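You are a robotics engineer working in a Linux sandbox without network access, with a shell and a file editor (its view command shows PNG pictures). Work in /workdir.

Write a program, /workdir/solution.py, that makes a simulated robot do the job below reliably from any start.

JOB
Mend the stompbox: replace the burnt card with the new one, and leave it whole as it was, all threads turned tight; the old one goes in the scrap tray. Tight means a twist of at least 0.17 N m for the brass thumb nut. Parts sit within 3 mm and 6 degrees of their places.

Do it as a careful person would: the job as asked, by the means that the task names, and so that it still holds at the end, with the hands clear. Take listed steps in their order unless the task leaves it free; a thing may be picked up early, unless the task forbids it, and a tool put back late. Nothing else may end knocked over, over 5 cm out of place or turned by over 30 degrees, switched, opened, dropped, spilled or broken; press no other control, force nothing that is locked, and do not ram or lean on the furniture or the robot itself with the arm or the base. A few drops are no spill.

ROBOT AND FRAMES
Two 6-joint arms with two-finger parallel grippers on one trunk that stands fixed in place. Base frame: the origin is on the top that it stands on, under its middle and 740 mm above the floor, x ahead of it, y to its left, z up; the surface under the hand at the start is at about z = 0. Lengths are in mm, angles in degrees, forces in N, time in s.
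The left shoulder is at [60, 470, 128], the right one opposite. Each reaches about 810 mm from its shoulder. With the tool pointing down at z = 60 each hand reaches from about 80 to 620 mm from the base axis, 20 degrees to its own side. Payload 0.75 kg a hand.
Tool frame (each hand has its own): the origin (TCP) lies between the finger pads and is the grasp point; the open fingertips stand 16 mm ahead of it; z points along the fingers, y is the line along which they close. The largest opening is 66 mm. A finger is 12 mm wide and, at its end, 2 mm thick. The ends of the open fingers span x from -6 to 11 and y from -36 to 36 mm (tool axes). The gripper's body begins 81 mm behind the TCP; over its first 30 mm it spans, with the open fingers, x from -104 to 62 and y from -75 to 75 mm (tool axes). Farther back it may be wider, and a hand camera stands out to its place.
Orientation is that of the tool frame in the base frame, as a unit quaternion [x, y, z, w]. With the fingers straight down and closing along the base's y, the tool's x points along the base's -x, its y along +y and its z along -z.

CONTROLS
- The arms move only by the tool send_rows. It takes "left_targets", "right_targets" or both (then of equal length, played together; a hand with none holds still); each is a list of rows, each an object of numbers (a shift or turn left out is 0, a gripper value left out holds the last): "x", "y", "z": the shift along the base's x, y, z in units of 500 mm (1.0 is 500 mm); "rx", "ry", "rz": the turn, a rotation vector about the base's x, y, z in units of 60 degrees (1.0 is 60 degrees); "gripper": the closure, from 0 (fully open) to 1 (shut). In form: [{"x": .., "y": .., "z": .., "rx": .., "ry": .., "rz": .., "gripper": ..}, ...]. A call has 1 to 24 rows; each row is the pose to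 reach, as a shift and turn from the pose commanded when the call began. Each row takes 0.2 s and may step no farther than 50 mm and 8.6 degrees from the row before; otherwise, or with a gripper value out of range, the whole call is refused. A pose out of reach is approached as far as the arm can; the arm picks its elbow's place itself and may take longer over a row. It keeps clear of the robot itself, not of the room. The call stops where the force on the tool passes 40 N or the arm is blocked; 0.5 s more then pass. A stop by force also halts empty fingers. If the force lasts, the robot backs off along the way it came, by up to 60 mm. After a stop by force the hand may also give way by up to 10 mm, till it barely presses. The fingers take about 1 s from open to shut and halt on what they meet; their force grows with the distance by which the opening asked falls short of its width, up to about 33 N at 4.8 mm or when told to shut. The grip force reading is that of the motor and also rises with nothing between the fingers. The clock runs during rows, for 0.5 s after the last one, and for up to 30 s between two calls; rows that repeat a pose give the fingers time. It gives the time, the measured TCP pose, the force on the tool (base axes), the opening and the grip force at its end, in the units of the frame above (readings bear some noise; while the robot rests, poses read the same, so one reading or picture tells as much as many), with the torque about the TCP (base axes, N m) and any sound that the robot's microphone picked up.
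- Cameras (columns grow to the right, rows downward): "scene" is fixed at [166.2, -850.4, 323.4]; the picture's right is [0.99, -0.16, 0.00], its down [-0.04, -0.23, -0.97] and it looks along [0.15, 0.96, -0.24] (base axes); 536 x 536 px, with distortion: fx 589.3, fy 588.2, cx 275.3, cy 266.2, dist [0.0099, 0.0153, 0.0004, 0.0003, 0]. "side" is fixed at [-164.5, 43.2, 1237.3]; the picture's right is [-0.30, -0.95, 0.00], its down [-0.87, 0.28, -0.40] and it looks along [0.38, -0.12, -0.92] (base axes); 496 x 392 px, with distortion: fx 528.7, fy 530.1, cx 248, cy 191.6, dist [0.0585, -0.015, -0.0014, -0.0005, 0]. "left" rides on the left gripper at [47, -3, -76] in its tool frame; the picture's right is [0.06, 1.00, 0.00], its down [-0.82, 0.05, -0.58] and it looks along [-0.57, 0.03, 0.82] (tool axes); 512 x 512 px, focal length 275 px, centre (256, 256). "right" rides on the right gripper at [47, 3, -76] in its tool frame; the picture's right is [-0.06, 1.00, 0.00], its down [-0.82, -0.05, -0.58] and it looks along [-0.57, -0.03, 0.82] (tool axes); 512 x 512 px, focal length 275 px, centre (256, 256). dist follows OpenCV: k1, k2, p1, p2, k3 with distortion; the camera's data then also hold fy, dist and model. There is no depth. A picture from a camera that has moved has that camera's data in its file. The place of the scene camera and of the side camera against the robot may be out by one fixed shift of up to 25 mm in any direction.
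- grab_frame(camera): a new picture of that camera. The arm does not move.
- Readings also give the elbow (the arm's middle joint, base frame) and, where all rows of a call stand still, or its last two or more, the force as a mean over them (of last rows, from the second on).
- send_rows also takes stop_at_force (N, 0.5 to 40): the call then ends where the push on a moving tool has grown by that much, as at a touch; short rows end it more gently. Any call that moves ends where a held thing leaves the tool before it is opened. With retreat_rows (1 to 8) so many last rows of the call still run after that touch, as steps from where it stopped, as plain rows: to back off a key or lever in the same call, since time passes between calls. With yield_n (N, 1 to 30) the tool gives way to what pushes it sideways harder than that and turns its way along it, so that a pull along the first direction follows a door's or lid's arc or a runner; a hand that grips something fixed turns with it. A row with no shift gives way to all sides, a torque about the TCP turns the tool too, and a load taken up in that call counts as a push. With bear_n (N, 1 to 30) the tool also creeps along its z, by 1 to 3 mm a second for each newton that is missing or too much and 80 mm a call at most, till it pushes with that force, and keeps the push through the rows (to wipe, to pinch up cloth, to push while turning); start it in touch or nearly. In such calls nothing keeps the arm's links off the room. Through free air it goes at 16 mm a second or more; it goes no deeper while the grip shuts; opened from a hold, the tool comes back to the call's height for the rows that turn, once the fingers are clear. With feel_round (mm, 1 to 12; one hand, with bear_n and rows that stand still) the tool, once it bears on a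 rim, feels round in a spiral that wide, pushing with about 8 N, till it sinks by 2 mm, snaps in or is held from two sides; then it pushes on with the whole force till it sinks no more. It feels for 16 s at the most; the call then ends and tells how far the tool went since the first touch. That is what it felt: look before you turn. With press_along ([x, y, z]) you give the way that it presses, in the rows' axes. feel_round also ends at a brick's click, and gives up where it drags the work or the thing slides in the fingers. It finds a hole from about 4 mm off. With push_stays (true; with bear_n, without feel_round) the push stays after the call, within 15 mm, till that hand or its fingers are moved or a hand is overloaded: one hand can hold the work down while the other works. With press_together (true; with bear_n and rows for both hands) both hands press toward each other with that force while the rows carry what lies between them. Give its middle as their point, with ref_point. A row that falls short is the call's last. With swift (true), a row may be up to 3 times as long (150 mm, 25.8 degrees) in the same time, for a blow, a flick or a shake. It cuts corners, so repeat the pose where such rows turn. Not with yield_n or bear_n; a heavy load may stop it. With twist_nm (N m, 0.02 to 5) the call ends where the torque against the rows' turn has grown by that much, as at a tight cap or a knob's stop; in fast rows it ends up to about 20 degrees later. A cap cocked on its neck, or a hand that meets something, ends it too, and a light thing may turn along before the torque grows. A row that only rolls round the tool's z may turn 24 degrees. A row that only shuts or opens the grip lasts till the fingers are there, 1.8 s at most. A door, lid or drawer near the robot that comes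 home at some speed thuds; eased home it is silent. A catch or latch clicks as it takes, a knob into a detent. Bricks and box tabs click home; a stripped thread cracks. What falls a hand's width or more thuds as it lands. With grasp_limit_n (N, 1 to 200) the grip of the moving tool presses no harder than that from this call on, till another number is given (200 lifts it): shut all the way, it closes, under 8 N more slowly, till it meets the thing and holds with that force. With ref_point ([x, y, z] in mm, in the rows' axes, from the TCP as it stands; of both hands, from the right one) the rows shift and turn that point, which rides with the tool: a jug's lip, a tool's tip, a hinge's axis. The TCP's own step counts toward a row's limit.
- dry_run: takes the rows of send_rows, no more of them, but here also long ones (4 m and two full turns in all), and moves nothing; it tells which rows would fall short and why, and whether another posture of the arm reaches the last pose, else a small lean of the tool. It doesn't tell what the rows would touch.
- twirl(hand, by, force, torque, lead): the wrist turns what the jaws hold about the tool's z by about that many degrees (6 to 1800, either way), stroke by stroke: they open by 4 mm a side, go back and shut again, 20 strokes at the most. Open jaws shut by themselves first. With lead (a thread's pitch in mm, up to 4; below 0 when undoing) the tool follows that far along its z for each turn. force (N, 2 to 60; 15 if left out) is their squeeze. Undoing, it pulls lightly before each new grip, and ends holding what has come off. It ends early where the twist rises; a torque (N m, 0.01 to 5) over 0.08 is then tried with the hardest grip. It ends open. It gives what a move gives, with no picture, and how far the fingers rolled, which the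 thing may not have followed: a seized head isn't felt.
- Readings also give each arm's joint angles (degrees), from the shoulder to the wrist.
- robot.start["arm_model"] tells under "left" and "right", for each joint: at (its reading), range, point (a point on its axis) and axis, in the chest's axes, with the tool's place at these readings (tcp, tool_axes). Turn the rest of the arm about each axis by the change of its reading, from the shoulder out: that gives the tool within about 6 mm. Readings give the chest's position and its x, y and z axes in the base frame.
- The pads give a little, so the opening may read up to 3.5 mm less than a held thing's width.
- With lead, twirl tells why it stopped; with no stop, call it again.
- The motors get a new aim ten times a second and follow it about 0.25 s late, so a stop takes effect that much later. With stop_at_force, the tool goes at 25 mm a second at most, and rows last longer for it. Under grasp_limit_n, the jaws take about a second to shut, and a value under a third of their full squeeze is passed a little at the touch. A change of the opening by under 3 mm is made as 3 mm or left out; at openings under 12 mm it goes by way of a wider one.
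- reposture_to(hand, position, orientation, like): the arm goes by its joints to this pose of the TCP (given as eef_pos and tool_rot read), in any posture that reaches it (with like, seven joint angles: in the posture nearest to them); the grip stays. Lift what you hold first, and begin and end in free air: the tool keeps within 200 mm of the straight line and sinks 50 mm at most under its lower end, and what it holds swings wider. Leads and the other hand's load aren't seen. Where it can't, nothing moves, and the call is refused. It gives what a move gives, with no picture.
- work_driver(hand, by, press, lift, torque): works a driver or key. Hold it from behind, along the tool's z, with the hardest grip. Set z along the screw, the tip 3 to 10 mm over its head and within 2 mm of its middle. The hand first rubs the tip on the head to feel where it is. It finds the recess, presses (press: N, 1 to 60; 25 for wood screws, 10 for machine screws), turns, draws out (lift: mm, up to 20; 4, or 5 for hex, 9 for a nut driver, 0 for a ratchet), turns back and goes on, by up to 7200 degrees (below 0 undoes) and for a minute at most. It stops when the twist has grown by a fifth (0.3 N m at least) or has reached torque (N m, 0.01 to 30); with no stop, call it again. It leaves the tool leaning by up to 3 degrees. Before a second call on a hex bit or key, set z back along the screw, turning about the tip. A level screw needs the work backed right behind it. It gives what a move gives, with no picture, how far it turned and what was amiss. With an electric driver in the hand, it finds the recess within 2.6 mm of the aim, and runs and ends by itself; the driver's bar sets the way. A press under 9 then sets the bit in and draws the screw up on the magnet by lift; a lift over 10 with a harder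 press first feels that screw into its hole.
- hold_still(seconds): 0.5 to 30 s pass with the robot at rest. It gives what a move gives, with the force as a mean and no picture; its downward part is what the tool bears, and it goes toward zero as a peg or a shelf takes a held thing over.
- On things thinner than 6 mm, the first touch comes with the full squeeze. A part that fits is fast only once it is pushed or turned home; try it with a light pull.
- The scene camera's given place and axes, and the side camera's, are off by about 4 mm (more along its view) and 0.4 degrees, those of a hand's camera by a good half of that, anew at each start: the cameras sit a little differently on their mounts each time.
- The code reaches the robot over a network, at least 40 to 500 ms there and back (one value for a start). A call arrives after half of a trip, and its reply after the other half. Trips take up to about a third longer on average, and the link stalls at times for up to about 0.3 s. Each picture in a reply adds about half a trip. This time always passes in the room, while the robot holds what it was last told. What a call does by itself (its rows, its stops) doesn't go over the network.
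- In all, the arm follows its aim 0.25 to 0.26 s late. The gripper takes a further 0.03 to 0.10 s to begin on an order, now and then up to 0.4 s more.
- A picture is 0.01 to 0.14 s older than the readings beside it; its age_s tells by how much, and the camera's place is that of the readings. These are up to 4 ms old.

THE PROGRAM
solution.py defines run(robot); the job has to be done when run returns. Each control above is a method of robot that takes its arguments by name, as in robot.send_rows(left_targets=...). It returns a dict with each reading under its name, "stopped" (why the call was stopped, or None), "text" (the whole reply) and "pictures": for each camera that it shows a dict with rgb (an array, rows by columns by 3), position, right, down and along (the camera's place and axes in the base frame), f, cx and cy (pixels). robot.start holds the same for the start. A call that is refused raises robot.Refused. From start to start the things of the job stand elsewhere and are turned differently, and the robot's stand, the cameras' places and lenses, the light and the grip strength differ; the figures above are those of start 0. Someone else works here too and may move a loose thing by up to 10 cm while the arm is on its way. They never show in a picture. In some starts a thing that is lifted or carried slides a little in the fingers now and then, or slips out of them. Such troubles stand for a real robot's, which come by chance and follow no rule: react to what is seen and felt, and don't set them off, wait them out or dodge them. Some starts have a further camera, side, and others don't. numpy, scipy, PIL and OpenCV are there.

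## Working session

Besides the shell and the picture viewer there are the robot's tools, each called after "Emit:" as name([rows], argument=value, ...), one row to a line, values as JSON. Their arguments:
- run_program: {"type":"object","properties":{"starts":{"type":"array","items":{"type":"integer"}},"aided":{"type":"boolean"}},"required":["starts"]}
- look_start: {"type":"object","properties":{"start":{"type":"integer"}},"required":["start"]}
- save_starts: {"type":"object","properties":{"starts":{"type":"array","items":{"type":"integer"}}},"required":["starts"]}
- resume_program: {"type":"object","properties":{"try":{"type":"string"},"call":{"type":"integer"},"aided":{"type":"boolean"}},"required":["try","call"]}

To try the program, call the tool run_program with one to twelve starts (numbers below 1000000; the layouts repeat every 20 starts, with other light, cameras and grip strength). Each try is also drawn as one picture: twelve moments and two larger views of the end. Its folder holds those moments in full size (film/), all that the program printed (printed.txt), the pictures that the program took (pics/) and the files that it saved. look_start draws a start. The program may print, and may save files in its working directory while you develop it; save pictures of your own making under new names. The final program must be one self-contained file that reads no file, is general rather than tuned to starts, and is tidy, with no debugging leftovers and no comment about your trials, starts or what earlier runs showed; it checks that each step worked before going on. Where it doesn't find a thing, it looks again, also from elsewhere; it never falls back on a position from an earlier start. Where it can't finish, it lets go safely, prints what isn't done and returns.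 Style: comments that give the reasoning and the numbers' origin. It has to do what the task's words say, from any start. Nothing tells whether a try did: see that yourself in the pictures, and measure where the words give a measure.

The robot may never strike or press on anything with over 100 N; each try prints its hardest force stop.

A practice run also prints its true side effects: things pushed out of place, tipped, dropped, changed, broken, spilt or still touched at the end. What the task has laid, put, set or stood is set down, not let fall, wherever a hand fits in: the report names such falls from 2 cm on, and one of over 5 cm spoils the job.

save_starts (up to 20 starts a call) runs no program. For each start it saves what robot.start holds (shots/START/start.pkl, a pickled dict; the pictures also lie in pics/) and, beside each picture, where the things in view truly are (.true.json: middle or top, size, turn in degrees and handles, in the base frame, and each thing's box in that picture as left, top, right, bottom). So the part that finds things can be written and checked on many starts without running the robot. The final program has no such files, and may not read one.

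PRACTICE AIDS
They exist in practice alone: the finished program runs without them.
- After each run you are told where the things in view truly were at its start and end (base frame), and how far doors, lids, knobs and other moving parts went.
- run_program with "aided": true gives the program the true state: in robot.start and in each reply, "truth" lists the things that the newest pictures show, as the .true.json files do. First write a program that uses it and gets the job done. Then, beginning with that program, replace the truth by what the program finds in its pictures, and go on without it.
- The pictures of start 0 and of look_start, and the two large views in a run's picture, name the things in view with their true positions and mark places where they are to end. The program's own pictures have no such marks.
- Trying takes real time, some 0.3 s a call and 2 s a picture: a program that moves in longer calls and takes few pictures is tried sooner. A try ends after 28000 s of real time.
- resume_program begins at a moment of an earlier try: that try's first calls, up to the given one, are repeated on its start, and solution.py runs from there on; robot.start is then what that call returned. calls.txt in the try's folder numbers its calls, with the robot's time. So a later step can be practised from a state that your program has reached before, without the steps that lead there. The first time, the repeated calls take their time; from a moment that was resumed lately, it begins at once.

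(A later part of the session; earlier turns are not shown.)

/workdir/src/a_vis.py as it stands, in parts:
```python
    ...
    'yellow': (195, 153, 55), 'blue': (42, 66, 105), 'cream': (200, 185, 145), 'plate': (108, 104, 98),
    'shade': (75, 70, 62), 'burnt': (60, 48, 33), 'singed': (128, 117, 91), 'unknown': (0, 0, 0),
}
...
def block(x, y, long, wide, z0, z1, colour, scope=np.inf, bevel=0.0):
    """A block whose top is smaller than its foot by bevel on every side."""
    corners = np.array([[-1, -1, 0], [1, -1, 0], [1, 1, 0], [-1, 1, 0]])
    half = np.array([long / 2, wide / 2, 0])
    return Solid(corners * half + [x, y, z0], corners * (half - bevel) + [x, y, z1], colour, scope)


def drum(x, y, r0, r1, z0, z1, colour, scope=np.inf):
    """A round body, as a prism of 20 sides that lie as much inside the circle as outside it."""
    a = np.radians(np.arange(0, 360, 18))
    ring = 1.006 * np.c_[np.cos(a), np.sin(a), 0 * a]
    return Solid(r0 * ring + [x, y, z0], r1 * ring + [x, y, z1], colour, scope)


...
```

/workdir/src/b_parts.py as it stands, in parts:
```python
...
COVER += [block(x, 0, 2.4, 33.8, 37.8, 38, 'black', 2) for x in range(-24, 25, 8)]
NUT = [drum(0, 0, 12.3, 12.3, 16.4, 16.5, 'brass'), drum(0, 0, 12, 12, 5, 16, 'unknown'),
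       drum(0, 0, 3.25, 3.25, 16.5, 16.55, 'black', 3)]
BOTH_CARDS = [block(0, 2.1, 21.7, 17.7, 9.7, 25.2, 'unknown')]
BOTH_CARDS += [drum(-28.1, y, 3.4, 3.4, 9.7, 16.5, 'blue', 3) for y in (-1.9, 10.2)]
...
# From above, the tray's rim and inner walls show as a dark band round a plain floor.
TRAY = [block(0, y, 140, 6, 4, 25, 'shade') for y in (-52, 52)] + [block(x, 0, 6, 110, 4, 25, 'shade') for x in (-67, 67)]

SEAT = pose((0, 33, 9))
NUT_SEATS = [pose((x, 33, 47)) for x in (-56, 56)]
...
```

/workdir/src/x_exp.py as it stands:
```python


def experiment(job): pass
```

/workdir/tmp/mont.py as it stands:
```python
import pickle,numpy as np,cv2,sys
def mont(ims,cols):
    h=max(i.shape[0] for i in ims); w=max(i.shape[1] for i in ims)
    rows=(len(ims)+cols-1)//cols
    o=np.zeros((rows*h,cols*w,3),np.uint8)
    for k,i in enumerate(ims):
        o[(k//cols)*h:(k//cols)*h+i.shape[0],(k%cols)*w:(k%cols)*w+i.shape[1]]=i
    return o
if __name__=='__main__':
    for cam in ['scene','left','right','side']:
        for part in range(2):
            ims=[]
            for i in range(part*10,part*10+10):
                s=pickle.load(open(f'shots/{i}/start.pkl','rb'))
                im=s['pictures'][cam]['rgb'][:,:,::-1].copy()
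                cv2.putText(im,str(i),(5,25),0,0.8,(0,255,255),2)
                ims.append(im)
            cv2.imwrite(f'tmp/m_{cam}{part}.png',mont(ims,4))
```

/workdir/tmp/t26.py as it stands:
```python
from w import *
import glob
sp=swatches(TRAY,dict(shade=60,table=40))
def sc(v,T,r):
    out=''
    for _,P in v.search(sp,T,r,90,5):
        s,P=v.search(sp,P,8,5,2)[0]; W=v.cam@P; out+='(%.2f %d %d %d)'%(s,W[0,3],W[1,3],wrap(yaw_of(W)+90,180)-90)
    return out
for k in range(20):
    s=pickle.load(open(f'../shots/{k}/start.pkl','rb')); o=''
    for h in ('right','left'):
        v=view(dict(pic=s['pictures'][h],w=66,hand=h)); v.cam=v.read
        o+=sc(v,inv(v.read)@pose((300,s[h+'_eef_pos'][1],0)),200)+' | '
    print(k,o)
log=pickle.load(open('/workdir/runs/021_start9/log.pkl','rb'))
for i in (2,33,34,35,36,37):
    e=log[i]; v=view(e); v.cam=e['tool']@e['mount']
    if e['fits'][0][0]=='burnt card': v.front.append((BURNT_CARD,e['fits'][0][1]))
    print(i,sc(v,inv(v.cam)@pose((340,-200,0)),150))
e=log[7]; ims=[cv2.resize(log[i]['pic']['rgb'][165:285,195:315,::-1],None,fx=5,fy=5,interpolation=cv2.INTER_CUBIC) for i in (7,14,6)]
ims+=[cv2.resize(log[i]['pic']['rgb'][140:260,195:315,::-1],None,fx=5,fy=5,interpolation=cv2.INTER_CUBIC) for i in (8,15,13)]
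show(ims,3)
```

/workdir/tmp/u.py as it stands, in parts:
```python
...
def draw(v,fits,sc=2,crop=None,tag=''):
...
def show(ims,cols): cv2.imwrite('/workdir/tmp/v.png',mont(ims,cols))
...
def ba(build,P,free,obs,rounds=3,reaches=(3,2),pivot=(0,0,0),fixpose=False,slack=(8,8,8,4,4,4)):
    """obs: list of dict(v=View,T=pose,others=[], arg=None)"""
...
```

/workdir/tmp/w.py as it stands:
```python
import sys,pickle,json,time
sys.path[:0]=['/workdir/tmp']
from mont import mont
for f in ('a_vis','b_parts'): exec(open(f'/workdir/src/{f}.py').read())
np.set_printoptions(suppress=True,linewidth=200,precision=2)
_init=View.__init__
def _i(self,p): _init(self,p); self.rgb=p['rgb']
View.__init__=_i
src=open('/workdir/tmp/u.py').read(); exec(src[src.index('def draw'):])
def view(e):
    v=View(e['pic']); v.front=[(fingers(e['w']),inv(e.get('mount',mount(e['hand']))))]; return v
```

View /workdir/tmp/v.png

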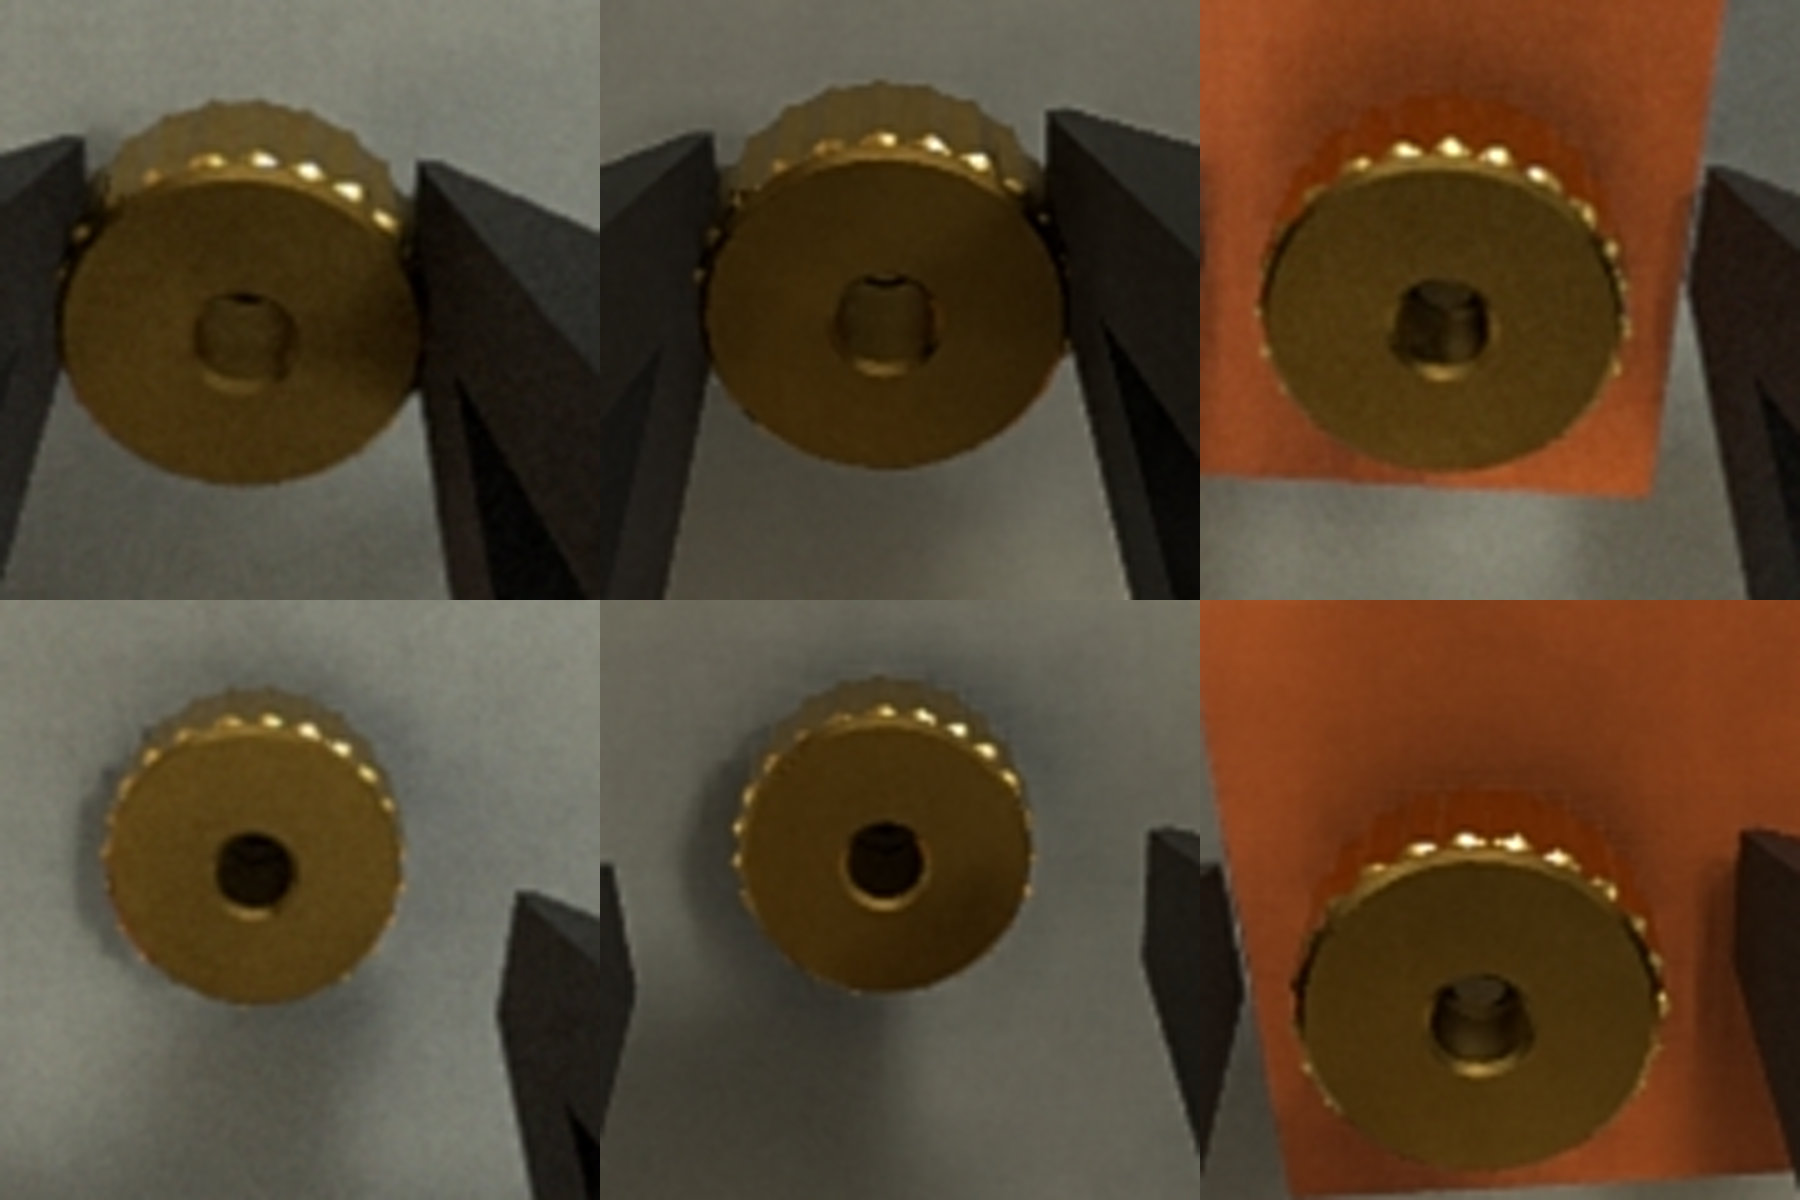

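```bash
cd /workdir; python - <<'E'
s=open('src/b_parts.py').read()
s=s.replace("""for x in (-67, 67)]
""","""for x in (-67, 67)]
TRAY += [block(0, 0, 104, 74, 3, 4, 'plate')]
""")
s=s.replace("""NUT = [drum(0, 0, 12.3, 12.3, 16.4, 16.5, 'brass'), drum(0, 0, 12, 12, 5, 16, 'unknown'),
       drum(0, 0, 3.25, 3.25, 16.5, 16.55, 'black', 3)]
""","""# The nut's knurled side mirrors what it stands on, so it shows against the bench but not against the cover.
NUT = [drum(0, 0, 12.2, 12.2, 6, 15.2, 'tarnish', 3), drum(0, 0, 12.2, 11.8, 15.2, 16.5, 'brass'),
       drum(0, 0, 11.5, 11.5, 16.5, 16.55, 'brass', 0)]
NUT_ON_BOX = [drum(0, 0, 12.3, 12.3, 16.4, 16.5, 'brass'), drum(0, 0, 12, 12, 5, 16, 'unknown')]
""")
open('src/b_parts.py','w').write(s)
s=open('src/a_vis.py').read()
s=s.replace("'shade': (75, 70, 62), ","'shade': (75, 70, 62), 'tarnish': (102, 88, 48), ")
open('src/a_vis.py','w').write(s)
E
cd tmp; sed -i 's/dict(shade=60,table=40)/dict(shade=60,table=20,plate=30)/; /^e=log\[7\]/,$d' t26.py; python t26.py
cat > t27.py <<'E'
from w import *
log=pickle.load(open('/workdir/runs/021_start9/log.pkl','rb'))
l20=pickle.load(open('/workdir/runs/020_start9/log.pkl','rb'))
def build(P): return [drum(0,0,P['r0'],P['r0'],P['z0'],P['z1'],'tarnish',3),drum(0,0,P['r0'],P['r1'],P['z1'],16.5,'brass')]
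P=dict(r0=12.2,r1=11.8,z0=6,z1=15.2)
obs=[]
for i in (7,14,8,15):
    e=log[i]; obs.append(dict(v=view(e),T=e['fits'][0][1],slack=(3,3,3,.3,.3,.01)))
for i,j in ((5,7),(6,7),(15,14),(16,14)):
    obs.append(dict(v=view(l20[i]),T=log[j]['fits'][0][1],slack=(3,3,3,.3,.3,.01)))
P=ba(build,P,['z0','z1'],obs,4,reaches=(6,4,3,2),pivot=(0,0,12))
for o,e in zip(obs,[log[i] for i in (7,14,8,15)]+[l20[i] for i in (5,6,15,16)]): print('%.2f'%o['F'].share,o['F'].count,o['F'].spread,(e['mount']@o['T'])[:3,3])
show([draw(o['v'],[o['F']],3.5,(195,140,315,285)) for o in obs],4)
E
python t27.py
```

```text
0 (0.32 375 -284 -74)(0.26 260 -304 -164)(0.26 462 -188 -157) | (0.25 380 -149 -156)(0.18 475 -62 -88)(0.18 273 73 -27) | 
1 (0.32 368 -198 -79)(0.22 255 -236 -167)(0.19 477 -136 -173) | (0.30 306 358 -95)(0.18 291 98 -95)(0.16 398 350 -99) | 
2 (0.34 323 -199 -71)(0.26 216 -245 -161)(0.24 412 -110 -165) | (0.23 253 334 -140)(0.21 333 -2 -173)(0.18 388 120 -50) | 
3 (0.39 250 -205 -161)(0.20 320 -77 -155)(0.21 368 147 -19) | (0.22 224 384 -144)(0.16 213 176 -12)(0.16 362 355 -168) | 
4 (0.30 316 -184 -92)(0.27 254 -279 -18)(0.22 380 -303 -71) | (0.24 492 122 -100)(0.20 285 72 -91)(0.22 382 23 -161) | 
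5 (0.30 352 -216 -92)(0.22 391 -351 -89)(0.19 248 -212 -2) | (0.24 269 311 -168)(0.22 363 -83 -161)(0.20 257 205 -156) | 
6 (0.27 305 -221 -116)(0.26 249 -341 -118)(0.21 220 -164 -31) | (0.22 286 91 -167)(0.20 373 297 -32)(0.17 247 296 -118) | 
7 (0.40 261 -213 -147)(0.23 394 144 -31)(0.18 249 -69 -165) | (0.17 249 451 -133)(0.15 240 126 -92)(0.10 394 197 -4) | 
8 (0.31 304 -154 -78)(0.24 190 -180 -167)(0.18 352 -283 -87) | (0.24 196 314 -14)(0.23 223 151 -108)(0.16 249 -16 -88) | 
9 (0.33 354 -237 -88)(0.30 258 -311 -95)(0.24 247 -219 -2) | (0.26 351 -65 -35)(0.23 371 317 -93)(0.21 262 300 -92) | 
10 (0.37 276 -195 -92)(0.29 276 -323 -85)(0.28 364 66 -2) | (0.25 243 99 -107)(0.20 255 319 -144)(0.17 298 -53 -110) | 
11 (0.34 310 -239 -96)(0.25 207 -229 -101)(0.21 228 -357 -100) | (0.23 252 241 -96)(0.16 248 101 -45)(0.16 403 85 -92) | 
12 (0.33 351 -213 -102)(0.24 250 -302 -101)(0.22 241 -208 -9) | (0.24 237 212 -95)(0.21 267 -61 -53)(0.16 253 310 -163) | 
13 (0.29 288 -232 -80)(0.23 176 -236 -169)(0.20 493 -316 -17) | (0.23 251 315 -151)(0.18 241 114 -14)(0.17 369 330 -87) | 
14 (0.30 302 -213 -99)(0.26 242 -339 -100)(0.20 427 -221 -26) | (0.23 358 -69 -161)(0.22 489 13 -117)(0.19 274 339 -172) | 
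15 (0.31 307 -208 -92)(0.28 354 -302 -131)(0.27 261 -296 -19) | (0.20 204 351 -82)(0.21 225 157 -27)(0.14 496 326 -72) | 
16 (0.36 328 -190 -70)(0.27 248 -93 -169)(0.26 225 -241 -160) | (0.19 194 391 -117)(0.18 229 110 -15)(0.15 214 208 -85) | 
17 (0.33 285 -210 -92)(0.28 260 -330 -178)(0.20 362 -331 -69) | (0.24 398 3 -156)(0.24 284 352 -87)(0.14 310 32 -96) | 
18 (0.30 321 -245 -71)(0.26 270 -328 -19)(0.31 373 -336 -129) | (0.26 356 -60 -165)(0.24 264 324 -152)(0.21 474 32 -105) | 
19 (0.45 289 -209 -97)(0.27 401 -32 -10)(0.19 288 -319 -167) | (0.37 392 -95 -96)(0.20 259 278 -93)(0.21 370 298 -5) | 
2 (0.30 355 -239 -88)(0.19 332 -103 -93)(0.20 191 -137 -121)
33 (0.33 484 -206 -19)(0.32 369 -264 -87)(0.31 251 -249 -178)
34 (0.25 275 -251 -155)(0.18 366 -240 -85)(0.17 400 -341 -73)
35 (0.32 316 -71 -123)(0.27 200 -65 -104)(0.24 467 -171 -97)
36 (0.24 460 -209 -83)(0.24 244 -113 -91)(0.19 343 -221 -178)
37 (0.32 383 -249 -3)(0.22 273 -347 -106)(0.21 276 -187 -101)
rms 0.405 share 0.74 z0=4.42(0.23) z1=14.22(0.20)
0.68 86 [0.24 0.2  0.5  0.3  0.3  0.01] [ 0.77 -0.06 19.96]
0.76 95 [0.26 0.17 0.51 0.3  0.3  0.01] [-0.15  0.06 20.33]
0.89 83 [0.27 0.22 0.77 0.3  0.3  0.01] [ 2.2  -0.03 48.49]
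0.88 84 [0.3  0.16 0.77 0.3  0.3  0.01] [ 0.6  -0.37 50.06]
0.67 85 [0.25 0.2  0.51 0.3  0.3  0.01] [ 0.94 -0.04 19.62]
0.62 79 [0.26 0.19 0.51 0.3  0.3  0.01] [ 1.24 -0.05 19.1 ]
0.72 88 [0.24 0.17 0.49 0.3  0.3  0.01] [ 0.75  0.02 19.64]
0.69 86 [0.26 0.15 0.49 0.3  0.3  0.01] [ 0.8   0.07 19.53]
```

View /workdir/tmp/v.png

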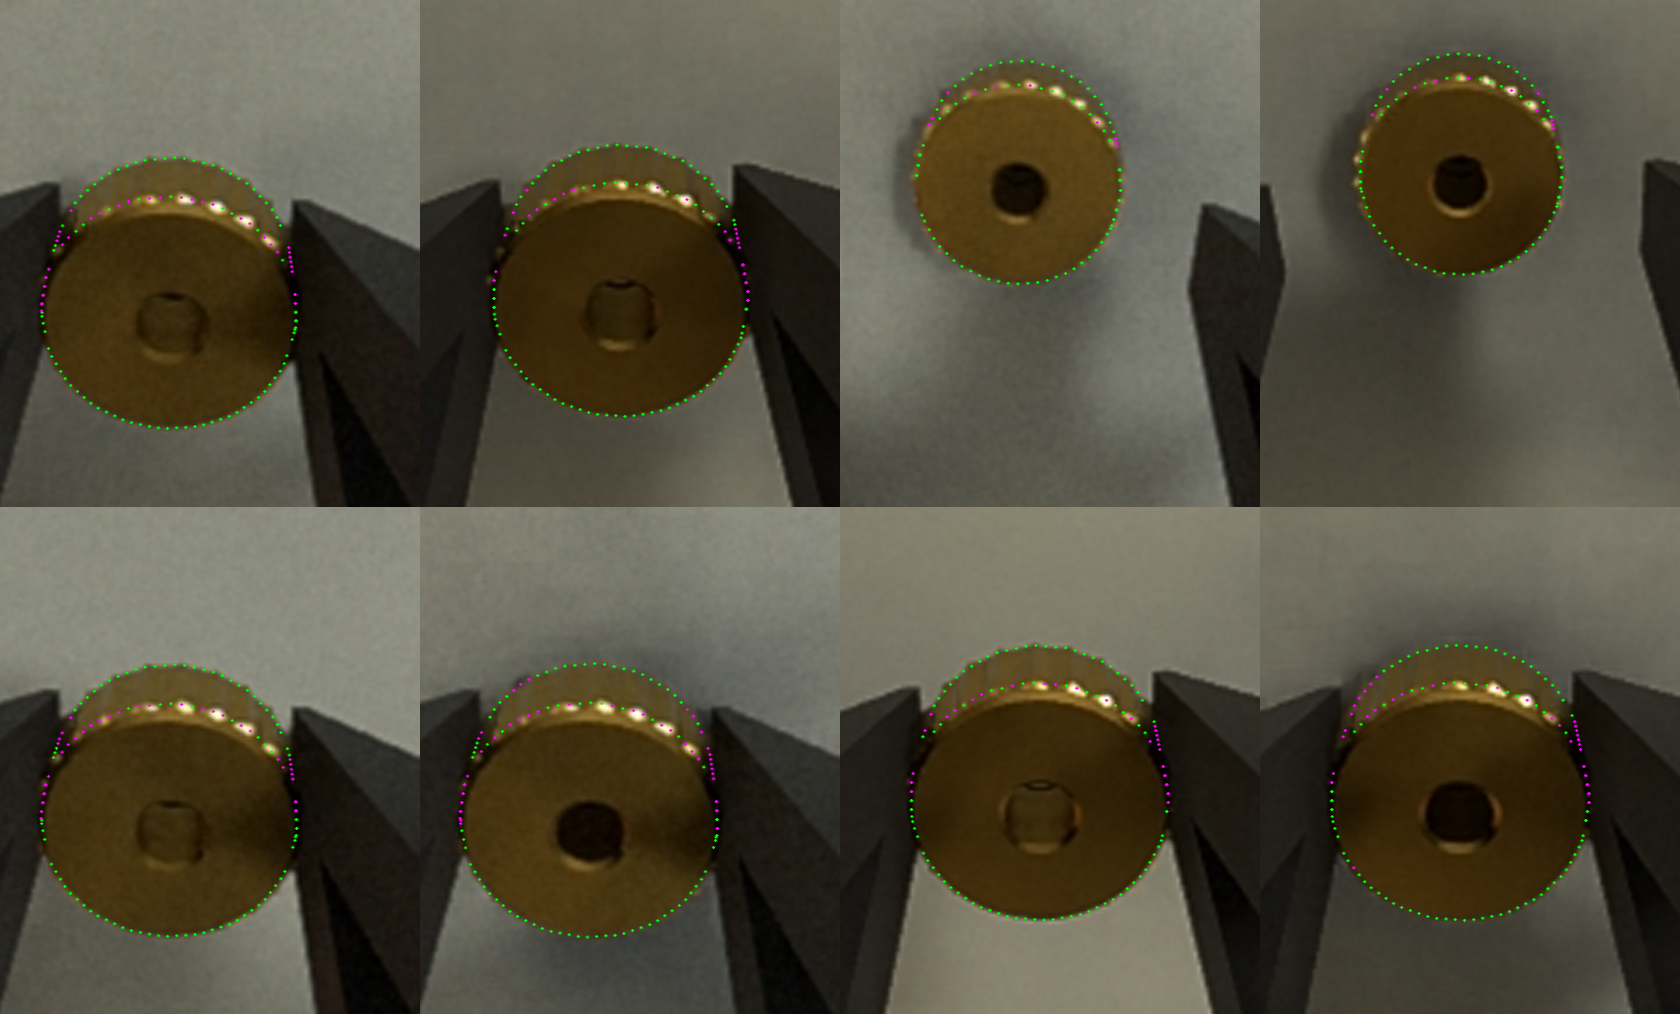

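```bash
cd /workdir; cat build.sh; wc -l src/*; cat src/a_vis.py
```

```text
#!/bin/bash
# build.sh final | build.sh dev [RUN CALL]
cd /workdir
if [ "$1" = final ]; then cat src/[a-e]_*.py | grep -v '#D$' > solution.py
else cat src/[a-e]_*.py src/x_exp.py src/z_dev.py > solution.py
  if [ -n "$2" ]; then echo "REPLAY=('$2',$3)" >> solution.py; else echo "REPLAY=()" >> solution.py; fi
fi
python -m py_compile solution.py && wc -l solution.py
  345 src/a_vis.py
  110 src/b_parts.py
  154 src/c_arm.py
  155 src/d_hand.py
  216 src/e_job.py
    3 src/x_exp.py
   44 src/z_dev.py
 1027 total
import cv2
import numpy as np
from numpy.linalg import norm
from scipy.spatial.transform import Rotation


class Stuck(Exception):
    """A step didn't work, and trying it again won't help."""


class Slipped(Exception):
    """The fingers no longer hold their part."""


# ---------------------------------------------------------------- poses (4 x 4; mm and degrees)

def pose(xyz=(0, 0, 0), yaw=0.0, turn=None):
    """A pose from a place and either a yaw or a rotation vector."""
    T = np.eye(4)
    T[:3, :3] = Rotation.from_rotvec((0, 0, yaw) if turn is None else turn, degrees=True).as_matrix()
    T[:3, 3] = xyz
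    return T


def inv(T):
    out = np.eye(4)
    out[:3, :3] = T[:3, :3].T
    out[:3, 3] = -T[:3, :3].T @ T[:3, 3]
    return out


def apply(T, points):
    return np.asarray(points, float) @ T[:3, :3].T + T[:3, 3]


def between(A, B):
    """The shift and the turn (a rotation vector), both in base axes, that lead from pose A to pose B."""
    return np.r_[B[:3, 3] - A[:3, 3], Rotation.from_matrix(B[:3, :3] @ A[:3, :3].T).as_rotvec(degrees=True)]


def moved_by(T, change):
    out = pose(turn=change[3:]) @ T
    out[:3, 3] = T[:3, 3] + change[:3]
    return out


def turned(T, turn):
    return moved_by(T, np.r_[0, 0, 0, turn])


def raised(T, by):
    return pose((0, 0, by)) @ T


def yaw_of(T):
    return np.degrees(np.arctan2(T[1, 0] - T[0, 1], T[0, 0] + T[1, 1]))


def righting(T):
    """The turn that brings the z axis of T upright."""
    axis = np.cross(T[:3, 2], [0, 0, 1])
    return np.degrees(np.arctan2(norm(axis), T[2, 2])) * axis / (norm(axis) + 1e-9)


def wrap(angle, period=360.0):
    return (angle + period / 2) % period - period / 2


DOWN = pose(turn=(0, 180, 0))

# ---------------------------------------------------------------- shapes

# Typical colours of the parts in the hands' pictures. Shiny faces mirror the room, so their colour is unknown.
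COLOURS = {
    'table': (125, 121, 107), 'orange': (175, 88, 43), 'black': (42, 38, 34), 'brass': (135, 100, 36),
    'green': (36, 76, 42), 'white': (205, 202, 180), 'wood': (182, 150, 100), 'pale': (150, 143, 130),
    'yellow': (195, 153, 55), 'blue': (42, 66, 105), 'cream': (200, 185, 145), 'plate': (108, 104, 98),
    'shade': (75, 70, 62), 'tarnish': (102, 88, 48), 'burnt': (60, 48, 33), 'singed': (128, 117, 91), 'unknown': (0, 0, 0),
}
NAMES = list(COLOURS)
UNKNOWN = NAMES.index('unknown')


def shade_free(rgb):
    """Log colour as two hue axes and a brightness axis; the last counts little, as shadows change it."""
    axes = np.array([[0.71, -0.71, 0.0], [0.41, 0.41, -0.82], [0.2, 0.2, 0.2]], np.float32)
    return np.log(np.asarray(rgb, np.float32) + 12.0) @ axes.T


PALETTE = shade_free([COLOURS[name] for name in NAMES])


class Solid:
    """A convex body between two level outlines (counter-clockwise), with its faces and edges.

    Its outline is searched for no farther off than scope (mm), so that it isn't mixed up with a like neighbour.
    """

    def __init__(self, low, high, colour, scope=np.inf):
        low, high = np.asarray(low, float), np.asarray(high, float)
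        self.low, self.high, n = low, high, len(low)
        ring, after = np.arange(n), (np.arange(n) + 1) % n
        normals = np.vstack([np.cross(low[after] - low, high - low),
                             np.cross(high[1] - high[0], high[2] - high[1]),
                             -np.cross(low[1] - low[0], low[2] - low[1])])
        self.normals = normals / norm(normals, axis=1, keepdims=True)
        self.offsets = np.sum(self.normals * np.vstack([low, high[:1], low[:1]]), axis=1)
        self.starts = np.vstack([high, low, low])
        self.ends = np.vstack([high[after], low[after], high])
        self.faces = np.c_[np.tile(ring, 3), np.r_[np.full(n, n), np.full(n, n + 1), (ring - 1) % n]]
        self.middle = np.vstack([low, high]).mean(axis=0)
        self.radius = norm(np.vstack([low, high]) - self.middle, axis=1).max()
        self.colour = NAMES.index(colour)
        self.scope = scope


def block(x, y, long, wide, z0, z1, colour, scope=np.inf, bevel=0.0):
    """A block whose top is smaller than its foot by bevel on every side."""
    corners = np.array([[-1, -1, 0], [1, -1, 0], [1, 1, 0], [-1, 1, 0]])
    half = np.array([long / 2, wide / 2, 0])
    return Solid(corners * half + [x, y, z0], corners * (half - bevel) + [x, y, z1], colour, scope)


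def drum(x, y, r0, r1, z0, z1, colour, scope=np.inf):
    """A round body, as a prism of 20 sides that lie as much inside the circle as outside it."""
    a = np.radians(np.arange(0, 360, 18))
    ring = 1.006 * np.c_[np.cos(a), np.sin(a), 0 * a]
    return Solid(r0 * ring + [x, y, z0], r1 * ring + [x, y, z1], colour, scope)


def placed(shape, T):
    return [Solid(apply(T, solid.low), apply(T, solid.high), NAMES[solid.colour], solid.scope) for solid in shape]


def cast(shape, eyes, rays, depth, colour):
    """Lower depth and set colour wherever a ray meets a solid of the shape sooner."""
    eyes = np.broadcast_to(eyes, rays.shape)
    length2 = np.sum(rays * rays, axis=1)
    for solid in shape:
        to = solid.middle - eyes
        near = np.flatnonzero(np.sum(to * to, axis=1) - np.sum(rays * to, axis=1) ** 2 / length2 < solid.radius ** 2)
        if len(near):
            slope = rays[near] @ solid.normals.T
            t = (solid.offsets - eyes[near] @ solid.normals.T) / np.where(np.abs(slope) < 1e-9, 1e-9, slope)
            enter = np.where(slope < 0, t, 0).max(axis=1)
            hit = (enter < np.where(slope >= 0, t, 1e6).min(axis=1)) & (enter < depth[near])
            depth[near[hit]], colour[near[hit]] = enter[hit], solid.colour


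def swatches(shape, counts):
    """Spots of the shape as seen from above, so many of each colour; 'table' spots lie within 12 mm round it."""
    corners = np.vstack([solid.starts for solid in shape])
    spots = np.random.default_rng(0).uniform(corners.min(axis=0) - 12, corners.max(axis=0) + 12, (8000, 3))
    spots[:, 2] = 200
    depth, colour = np.full(len(spots), 1e6), np.zeros(len(spots), int)
    cast(shape, spots, np.tile([0.0, 0.0, -1.0], (len(spots), 1)), depth, colour)
    spots[:, 2] = np.where(depth < 1e6, 200 - depth, corners[:, 2].max() / 2)
    return {name: spots[colour == NAMES.index(name)][:count] for name, count in counts.items()}


# ---------------------------------------------------------------- fitting a shape to a picture

class Fit:
    """A fitted pose, the share and number of outline points that found their edge, and the pose's spread."""

    def __init__(self, T, share=0.0, count=0, spread=(np.inf,) * 6):
        self.T, self.share, self.count, self.spread = T, share, count, np.array(spread)


class View:
    """A picture of a hand's camera. All poses given to it are in the camera's frame.

    front lists what the hand brings into the picture (its fingers and its part), as pairs of shape and pose.
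    """

    def __init__(self, picture):
        self.f, self.centre = picture['f'], np.array([picture['cx'], picture['cy']]) - 0.5
        self.size = np.array(picture['rgb'].shape[1::-1])
        self.smooth = cv2.GaussianBlur(picture['rgb'].astype(np.float32), (0, 0), 0.6)
        self.logs, self.likes = shade_free(cv2.GaussianBlur(self.smooth, (0, 0), 1.2)), {}
        self.read = pose(picture['position'])
        u, _, vt = np.linalg.svd(np.array([picture['right'], picture['down'], picture['along']]).T)
        self.read[:3, :3] = u @ vt
        self.front = []

    def pixels(self, points):
        return points[..., :2] / np.maximum(points[..., 2:], 1e-3) * self.f + self.centre

    def within(self, pixels, margin):
        return np.all((pixels > margin) & (pixels < self.size - 1 - margin), axis=-1)

    def sample(self, pixels):
        x, y = np.moveaxis(pixels.astype(np.float32), -1, 0)
        return cv2.remap(self.smooth, x, y, cv2.INTER_LINEAR, borderMode=cv2.BORDER_REPLICATE)

    def cast(self, pixels, scene):
        """Depth and colour of the nearest solid of the scene at each pixel."""
        rays = np.c_[(pixels - self.centre) / self.f, np.ones(len(pixels))]
        depth, colour = np.full(len(pixels), 1e6), np.zeros(len(pixels), int)
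        for shape, T in scene:
            cast(shape, inv(T)[:3, 3], rays @ T[:3, :3], depth, colour)
        return depth, colour

    def clear(self):
        """For each pixel, whether the hand leaves it free; the picture's border counts as hidden."""
        x, y = np.meshgrid(np.arange(4, self.size[0], 8), np.arange(4, self.size[1], 8))
        free = (self.cast(np.c_[x.ravel(), y.ravel()], self.front)[0] > 1e5).reshape(x.shape)
        free = cv2.resize(free.astype(np.float32), tuple(map(int, self.size))) > 0.8
        free[[0, -1]] = free[:, [0, -1]] = False
        return free

    def likeness(self, name):
        """For each pixel, how like that colour it is, from 0 to 1. 'shade' is a grey darker than on both sides."""
        if name not in self.likes and name == 'shade':
            dip = cv2.morphologyEx(self.logs[..., 2], cv2.MORPH_BLACKHAT, np.ones((25, 25), np.uint8))
            grey = norm((self.logs - PALETTE[0])[..., :2], axis=2) < 0.22
            self.likes[name] = cv2.GaussianBlur(np.minimum(dip / 0.12, 1) * grey, (0, 0), 1.5)
        elif name not in self.likes:
            # The light's cast changes a hue by about 0.05 and a shadow the brightness by up to 0.4;
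            # a sheen pales a colour by up to a third of its distance from the table's grey.
            colour = PALETTE[NAMES.index(name)]
            a, b = (colour - PALETTE[0])[:2]
            vivid = np.hypot(a, b)
            axes = np.array([[a, b, 0], [-b, a, 0], [0, 0, vivid]]) / vivid
            spread = [0.12 + 0.25 * vivid, 0.11, 0.22 if name in ('white', 'burnt') else 0.45]
            apart = norm((self.logs - colour) @ axes.T / spread, axis=2)
            self.likes[name] = np.clip(2 - apart, 0, 1)
        return self.likes[name]

    def search(self, spots, T, radius, turn, step):
        """Scores and poses, best first, at which the picture shows the spots' colours, shifting in T's plane.

        The first colour is the part's own: 'table' and 'black' spots may show any other. Bare table scores below 0.
        """
        free, own = self.clear(), self.likeness(next(iter(spots)))
        votes = {name: np.dstack([0.15 - own if name in ('table', 'black') else self.likeness(name) - 0.45,
                                  np.ones_like(own)]) * free[..., None] for name in spots}
        size = max(norm(points[:, :2], axis=1).max() for points in spots.values())
        shifts = np.mgrid[-radius:radius + 0.1:step, -radius:radius + 0.1:step, 0:1].reshape(3, -1).T @ T[:3, :3].T
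        if radius > size:
            shifts = shifts[self.within(self.pixels(T[:3, 3] + shifts), 0)]
        yaws = np.linspace(-turn, turn, 1 + 2 * int(np.ceil(np.radians(turn) * size / step / 1.3)))
        sums = np.zeros((len(yaws), len(shifts), 2))
        for total, yaw in zip(sums, yaws):
            for name, points in spots.items():
                at = self.pixels((apply(T @ pose(yaw=yaw), points) + shifts[:, None]).astype(np.float32))
                at = np.clip(np.rint(at), 0, self.size - 1).astype(int)
                total += votes[name][at[..., 1], at[..., 0]].sum(axis=1)
        # The mean over the spots in sight; a pose that has under half of them in sight loses by it.
        scores = sums[..., 0] / np.maximum(sums[..., 1], 0.5 * sum(map(len, spots.values())))
        found, best = [], scores.max(axis=0)
        while len(found) < 3 and best.max(initial=0) > 0:
            k = best.argmax()
            found.append((best[k], pose(shifts[k]) @ T @ pose(yaw=yaws[scores[:, k].argmax()])))
            best[norm(shifts - shifts[k], axis=1) < size] = 0
        return found

    def outline(self, shape, T, others, reach):
        """Points 3 px apart on the shape's visible outlines, the normal at each and the colour step across it."""
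        eye = inv(T)[:3, 3]
        points, along, middles = [np.zeros((0, 3))], [np.zeros((0, 3))], [np.zeros((0, 3))]
        for solid in shape:
            scale = self.f / norm(solid.middle - eye)
            if solid.colour == UNKNOWN or solid.scope * scale < max(reach - 2, 0.01):
                continue
            facing = solid.normals @ eye > solid.offsets
            rim = facing[solid.faces[:, 0]] != facing[solid.faces[:, 1]]
            a, b = solid.starts[rim], solid.ends[rim]
            length = norm(b - a, axis=1)
            count = np.floor(length * scale / 3 + 0.7).astype(int)
            edge = np.repeat(np.arange(len(a)), count)
            share = (np.arange(len(edge)) - np.repeat(np.cumsum(count) - count, count) + 0.5) / count[edge]
            points.append(a[edge] + share[:, None] * (b - a)[edge])
            along.append((b - a)[edge] / length[edge, None])
            middles.append(np.tile(solid.middle, (len(edge), 1)))
        points, along, middles = np.vstack(points), np.vstack(along), np.vstack(middles)
        seen = apply(T, points)
        at = self.pixels(seen)
        tangent = self.pixels(apply(T, points + 0.1 * along)) - at
        normal = tangent[:, ::-1] * [1, -1] / (norm(tangent, axis=1, keepdims=True) + 1e-9)
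        normal *= np.sign(np.sum(normal * (at - self.pixels(apply(T, middles))), axis=1))[:, None]
        keep = self.within(at, 4) & (seen[:, 2] > 20)
        points, seen, at, normal = points[keep], seen[keep], at[keep], normal[keep]
        # Only a plain step counts: one colour for some 1.5 px on either side, and nothing in front.
        probes = np.vstack([at + s * normal for s in (-0.05, -1.2, 0.3, 1.8)])
        depth, colour = (v.reshape(4, -1) for v in self.cast(probes, [(shape, T), *others, *self.front]))
        step = PALETTE[colour[2]] - PALETTE[colour[0]]
        keep = ((np.minimum(depth[0], depth[2]) > seen[:, 2] - 1.5) & (colour[0] == colour[1])
                & (colour[2] == colour[3]) & np.all(colour != UNKNOWN, axis=0) & (norm(step, axis=1) > 0.12))
        return points[keep], normal[keep], step[keep]

    def edges(self, at, normal, step, reach):
        """How far along its normal each expected edge is found, and how clearly (1: as expected)."""
        s = np.arange(-reach - 2.0, reach + 2.1, 0.5)
        tangent = normal[:, ::-1] * [1, -1]
        line = at[:, None] + s[None, :, None] * normal[:, None]
        rgb = sum(self.sample(line + k * tangent[:, None]) for k in (-1, 0, 1)) / 3
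        logs = shade_free(rgb)
        size = norm(step, axis=1)[:, None]
        change = logs[:, 7:-1] - logs[:, 1:-7]
        match = np.einsum('nsk,nk->ns', change, step) / size
        astray = np.sqrt(np.maximum(np.sum(change ** 2, axis=2) - match ** 2, 0))
        clear = (match - 0.6 * astray) / size
        s = s[4:-4]
        best = np.argmax(np.minimum(clear, 0.6 + 0.2 * clear) * (1 - 0.4 * (s / reach) ** 2), axis=1)
        rows = np.arange(len(at))
        # The log picks the edge but shifts it to the dark side; the mean place of the plain change doesn't.
        window = np.clip(best[:, None] + 4 + np.arange(-4, 5), 0, rgb.shape[1] - 1)
        local = rgb[rows[:, None], window]
        rise = np.maximum(np.einsum('nsk,nk->ns', np.diff(local, axis=1), local[:, -1] - local[:, 0]), 0) ** 2
        return s[best] + rise @ (np.arange(8) * 0.5 - 1.75) / (rise.sum(axis=1) + 1e-9), clear[rows, best]

    def fit(self, shape, T, slack, reaches, pivot, others=()):
        """Move the shape from T till its outlines lie on the picture's edges, searched within each reach (px).

        slack is how far T may be out (mm along and degrees about the shape's axes, at pivot).
        """
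        start, moved = T @ pose(pivot), np.zeros(6)
        prior = np.diag(1 / np.square(np.array(slack, float)))
        result = Fit(T)
        for reach in reaches:
            points, normal, step = self.outline(shape, T, others, reach)
            if len(points) < 12:
                result = Fit(T)
                continue
            at = self.pixels(apply(T, points))
            offset, clear = self.edges(at, normal, step, reach)
            found = at + offset[:, None] * normal
            trust = np.clip((clear - 0.12) / 0.3, 0, 1)
            for scale in np.geomspace(reach / 2, max(reach / 8, 0.4), 5):
                seen = apply(T, points)
                miss = np.sum((found - self.pixels(seen)) * normal, axis=1)
                pull = np.c_[normal, -np.sum(normal * seen[:, :2], axis=1) / seen[:, 2]] * self.f / seen[:, 2:]
                pull = pull @ start[:3, :3]
                lever = (seen - apply(T, pivot)) @ start[:3, :3]
                J = np.c_[pull, np.radians(np.cross(lever, pull))]
                # Neighbours share their errors, so a point counts as 1.5 px of noise.
                weight = trust / (1 + (miss / scale) ** 2) ** 2 / 1.5 ** 2
                H = J.T @ (J * weight[:, None]) + prior
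                moved += np.linalg.solve(H, J.T @ (weight * miss) - prior @ moved)
                T = start @ pose(moved[:3], turn=moved[3:]) @ pose(-np.asarray(pivot, float))
            good = (clear > 0.2) & (np.abs(miss) < 1.0)
            result = Fit(T, good.mean(), int(good.sum()), np.sqrt(np.diag(np.linalg.inv(H))))
            result.dbg = (points, normal, found, trust, miss, good)  #D
        return result
```

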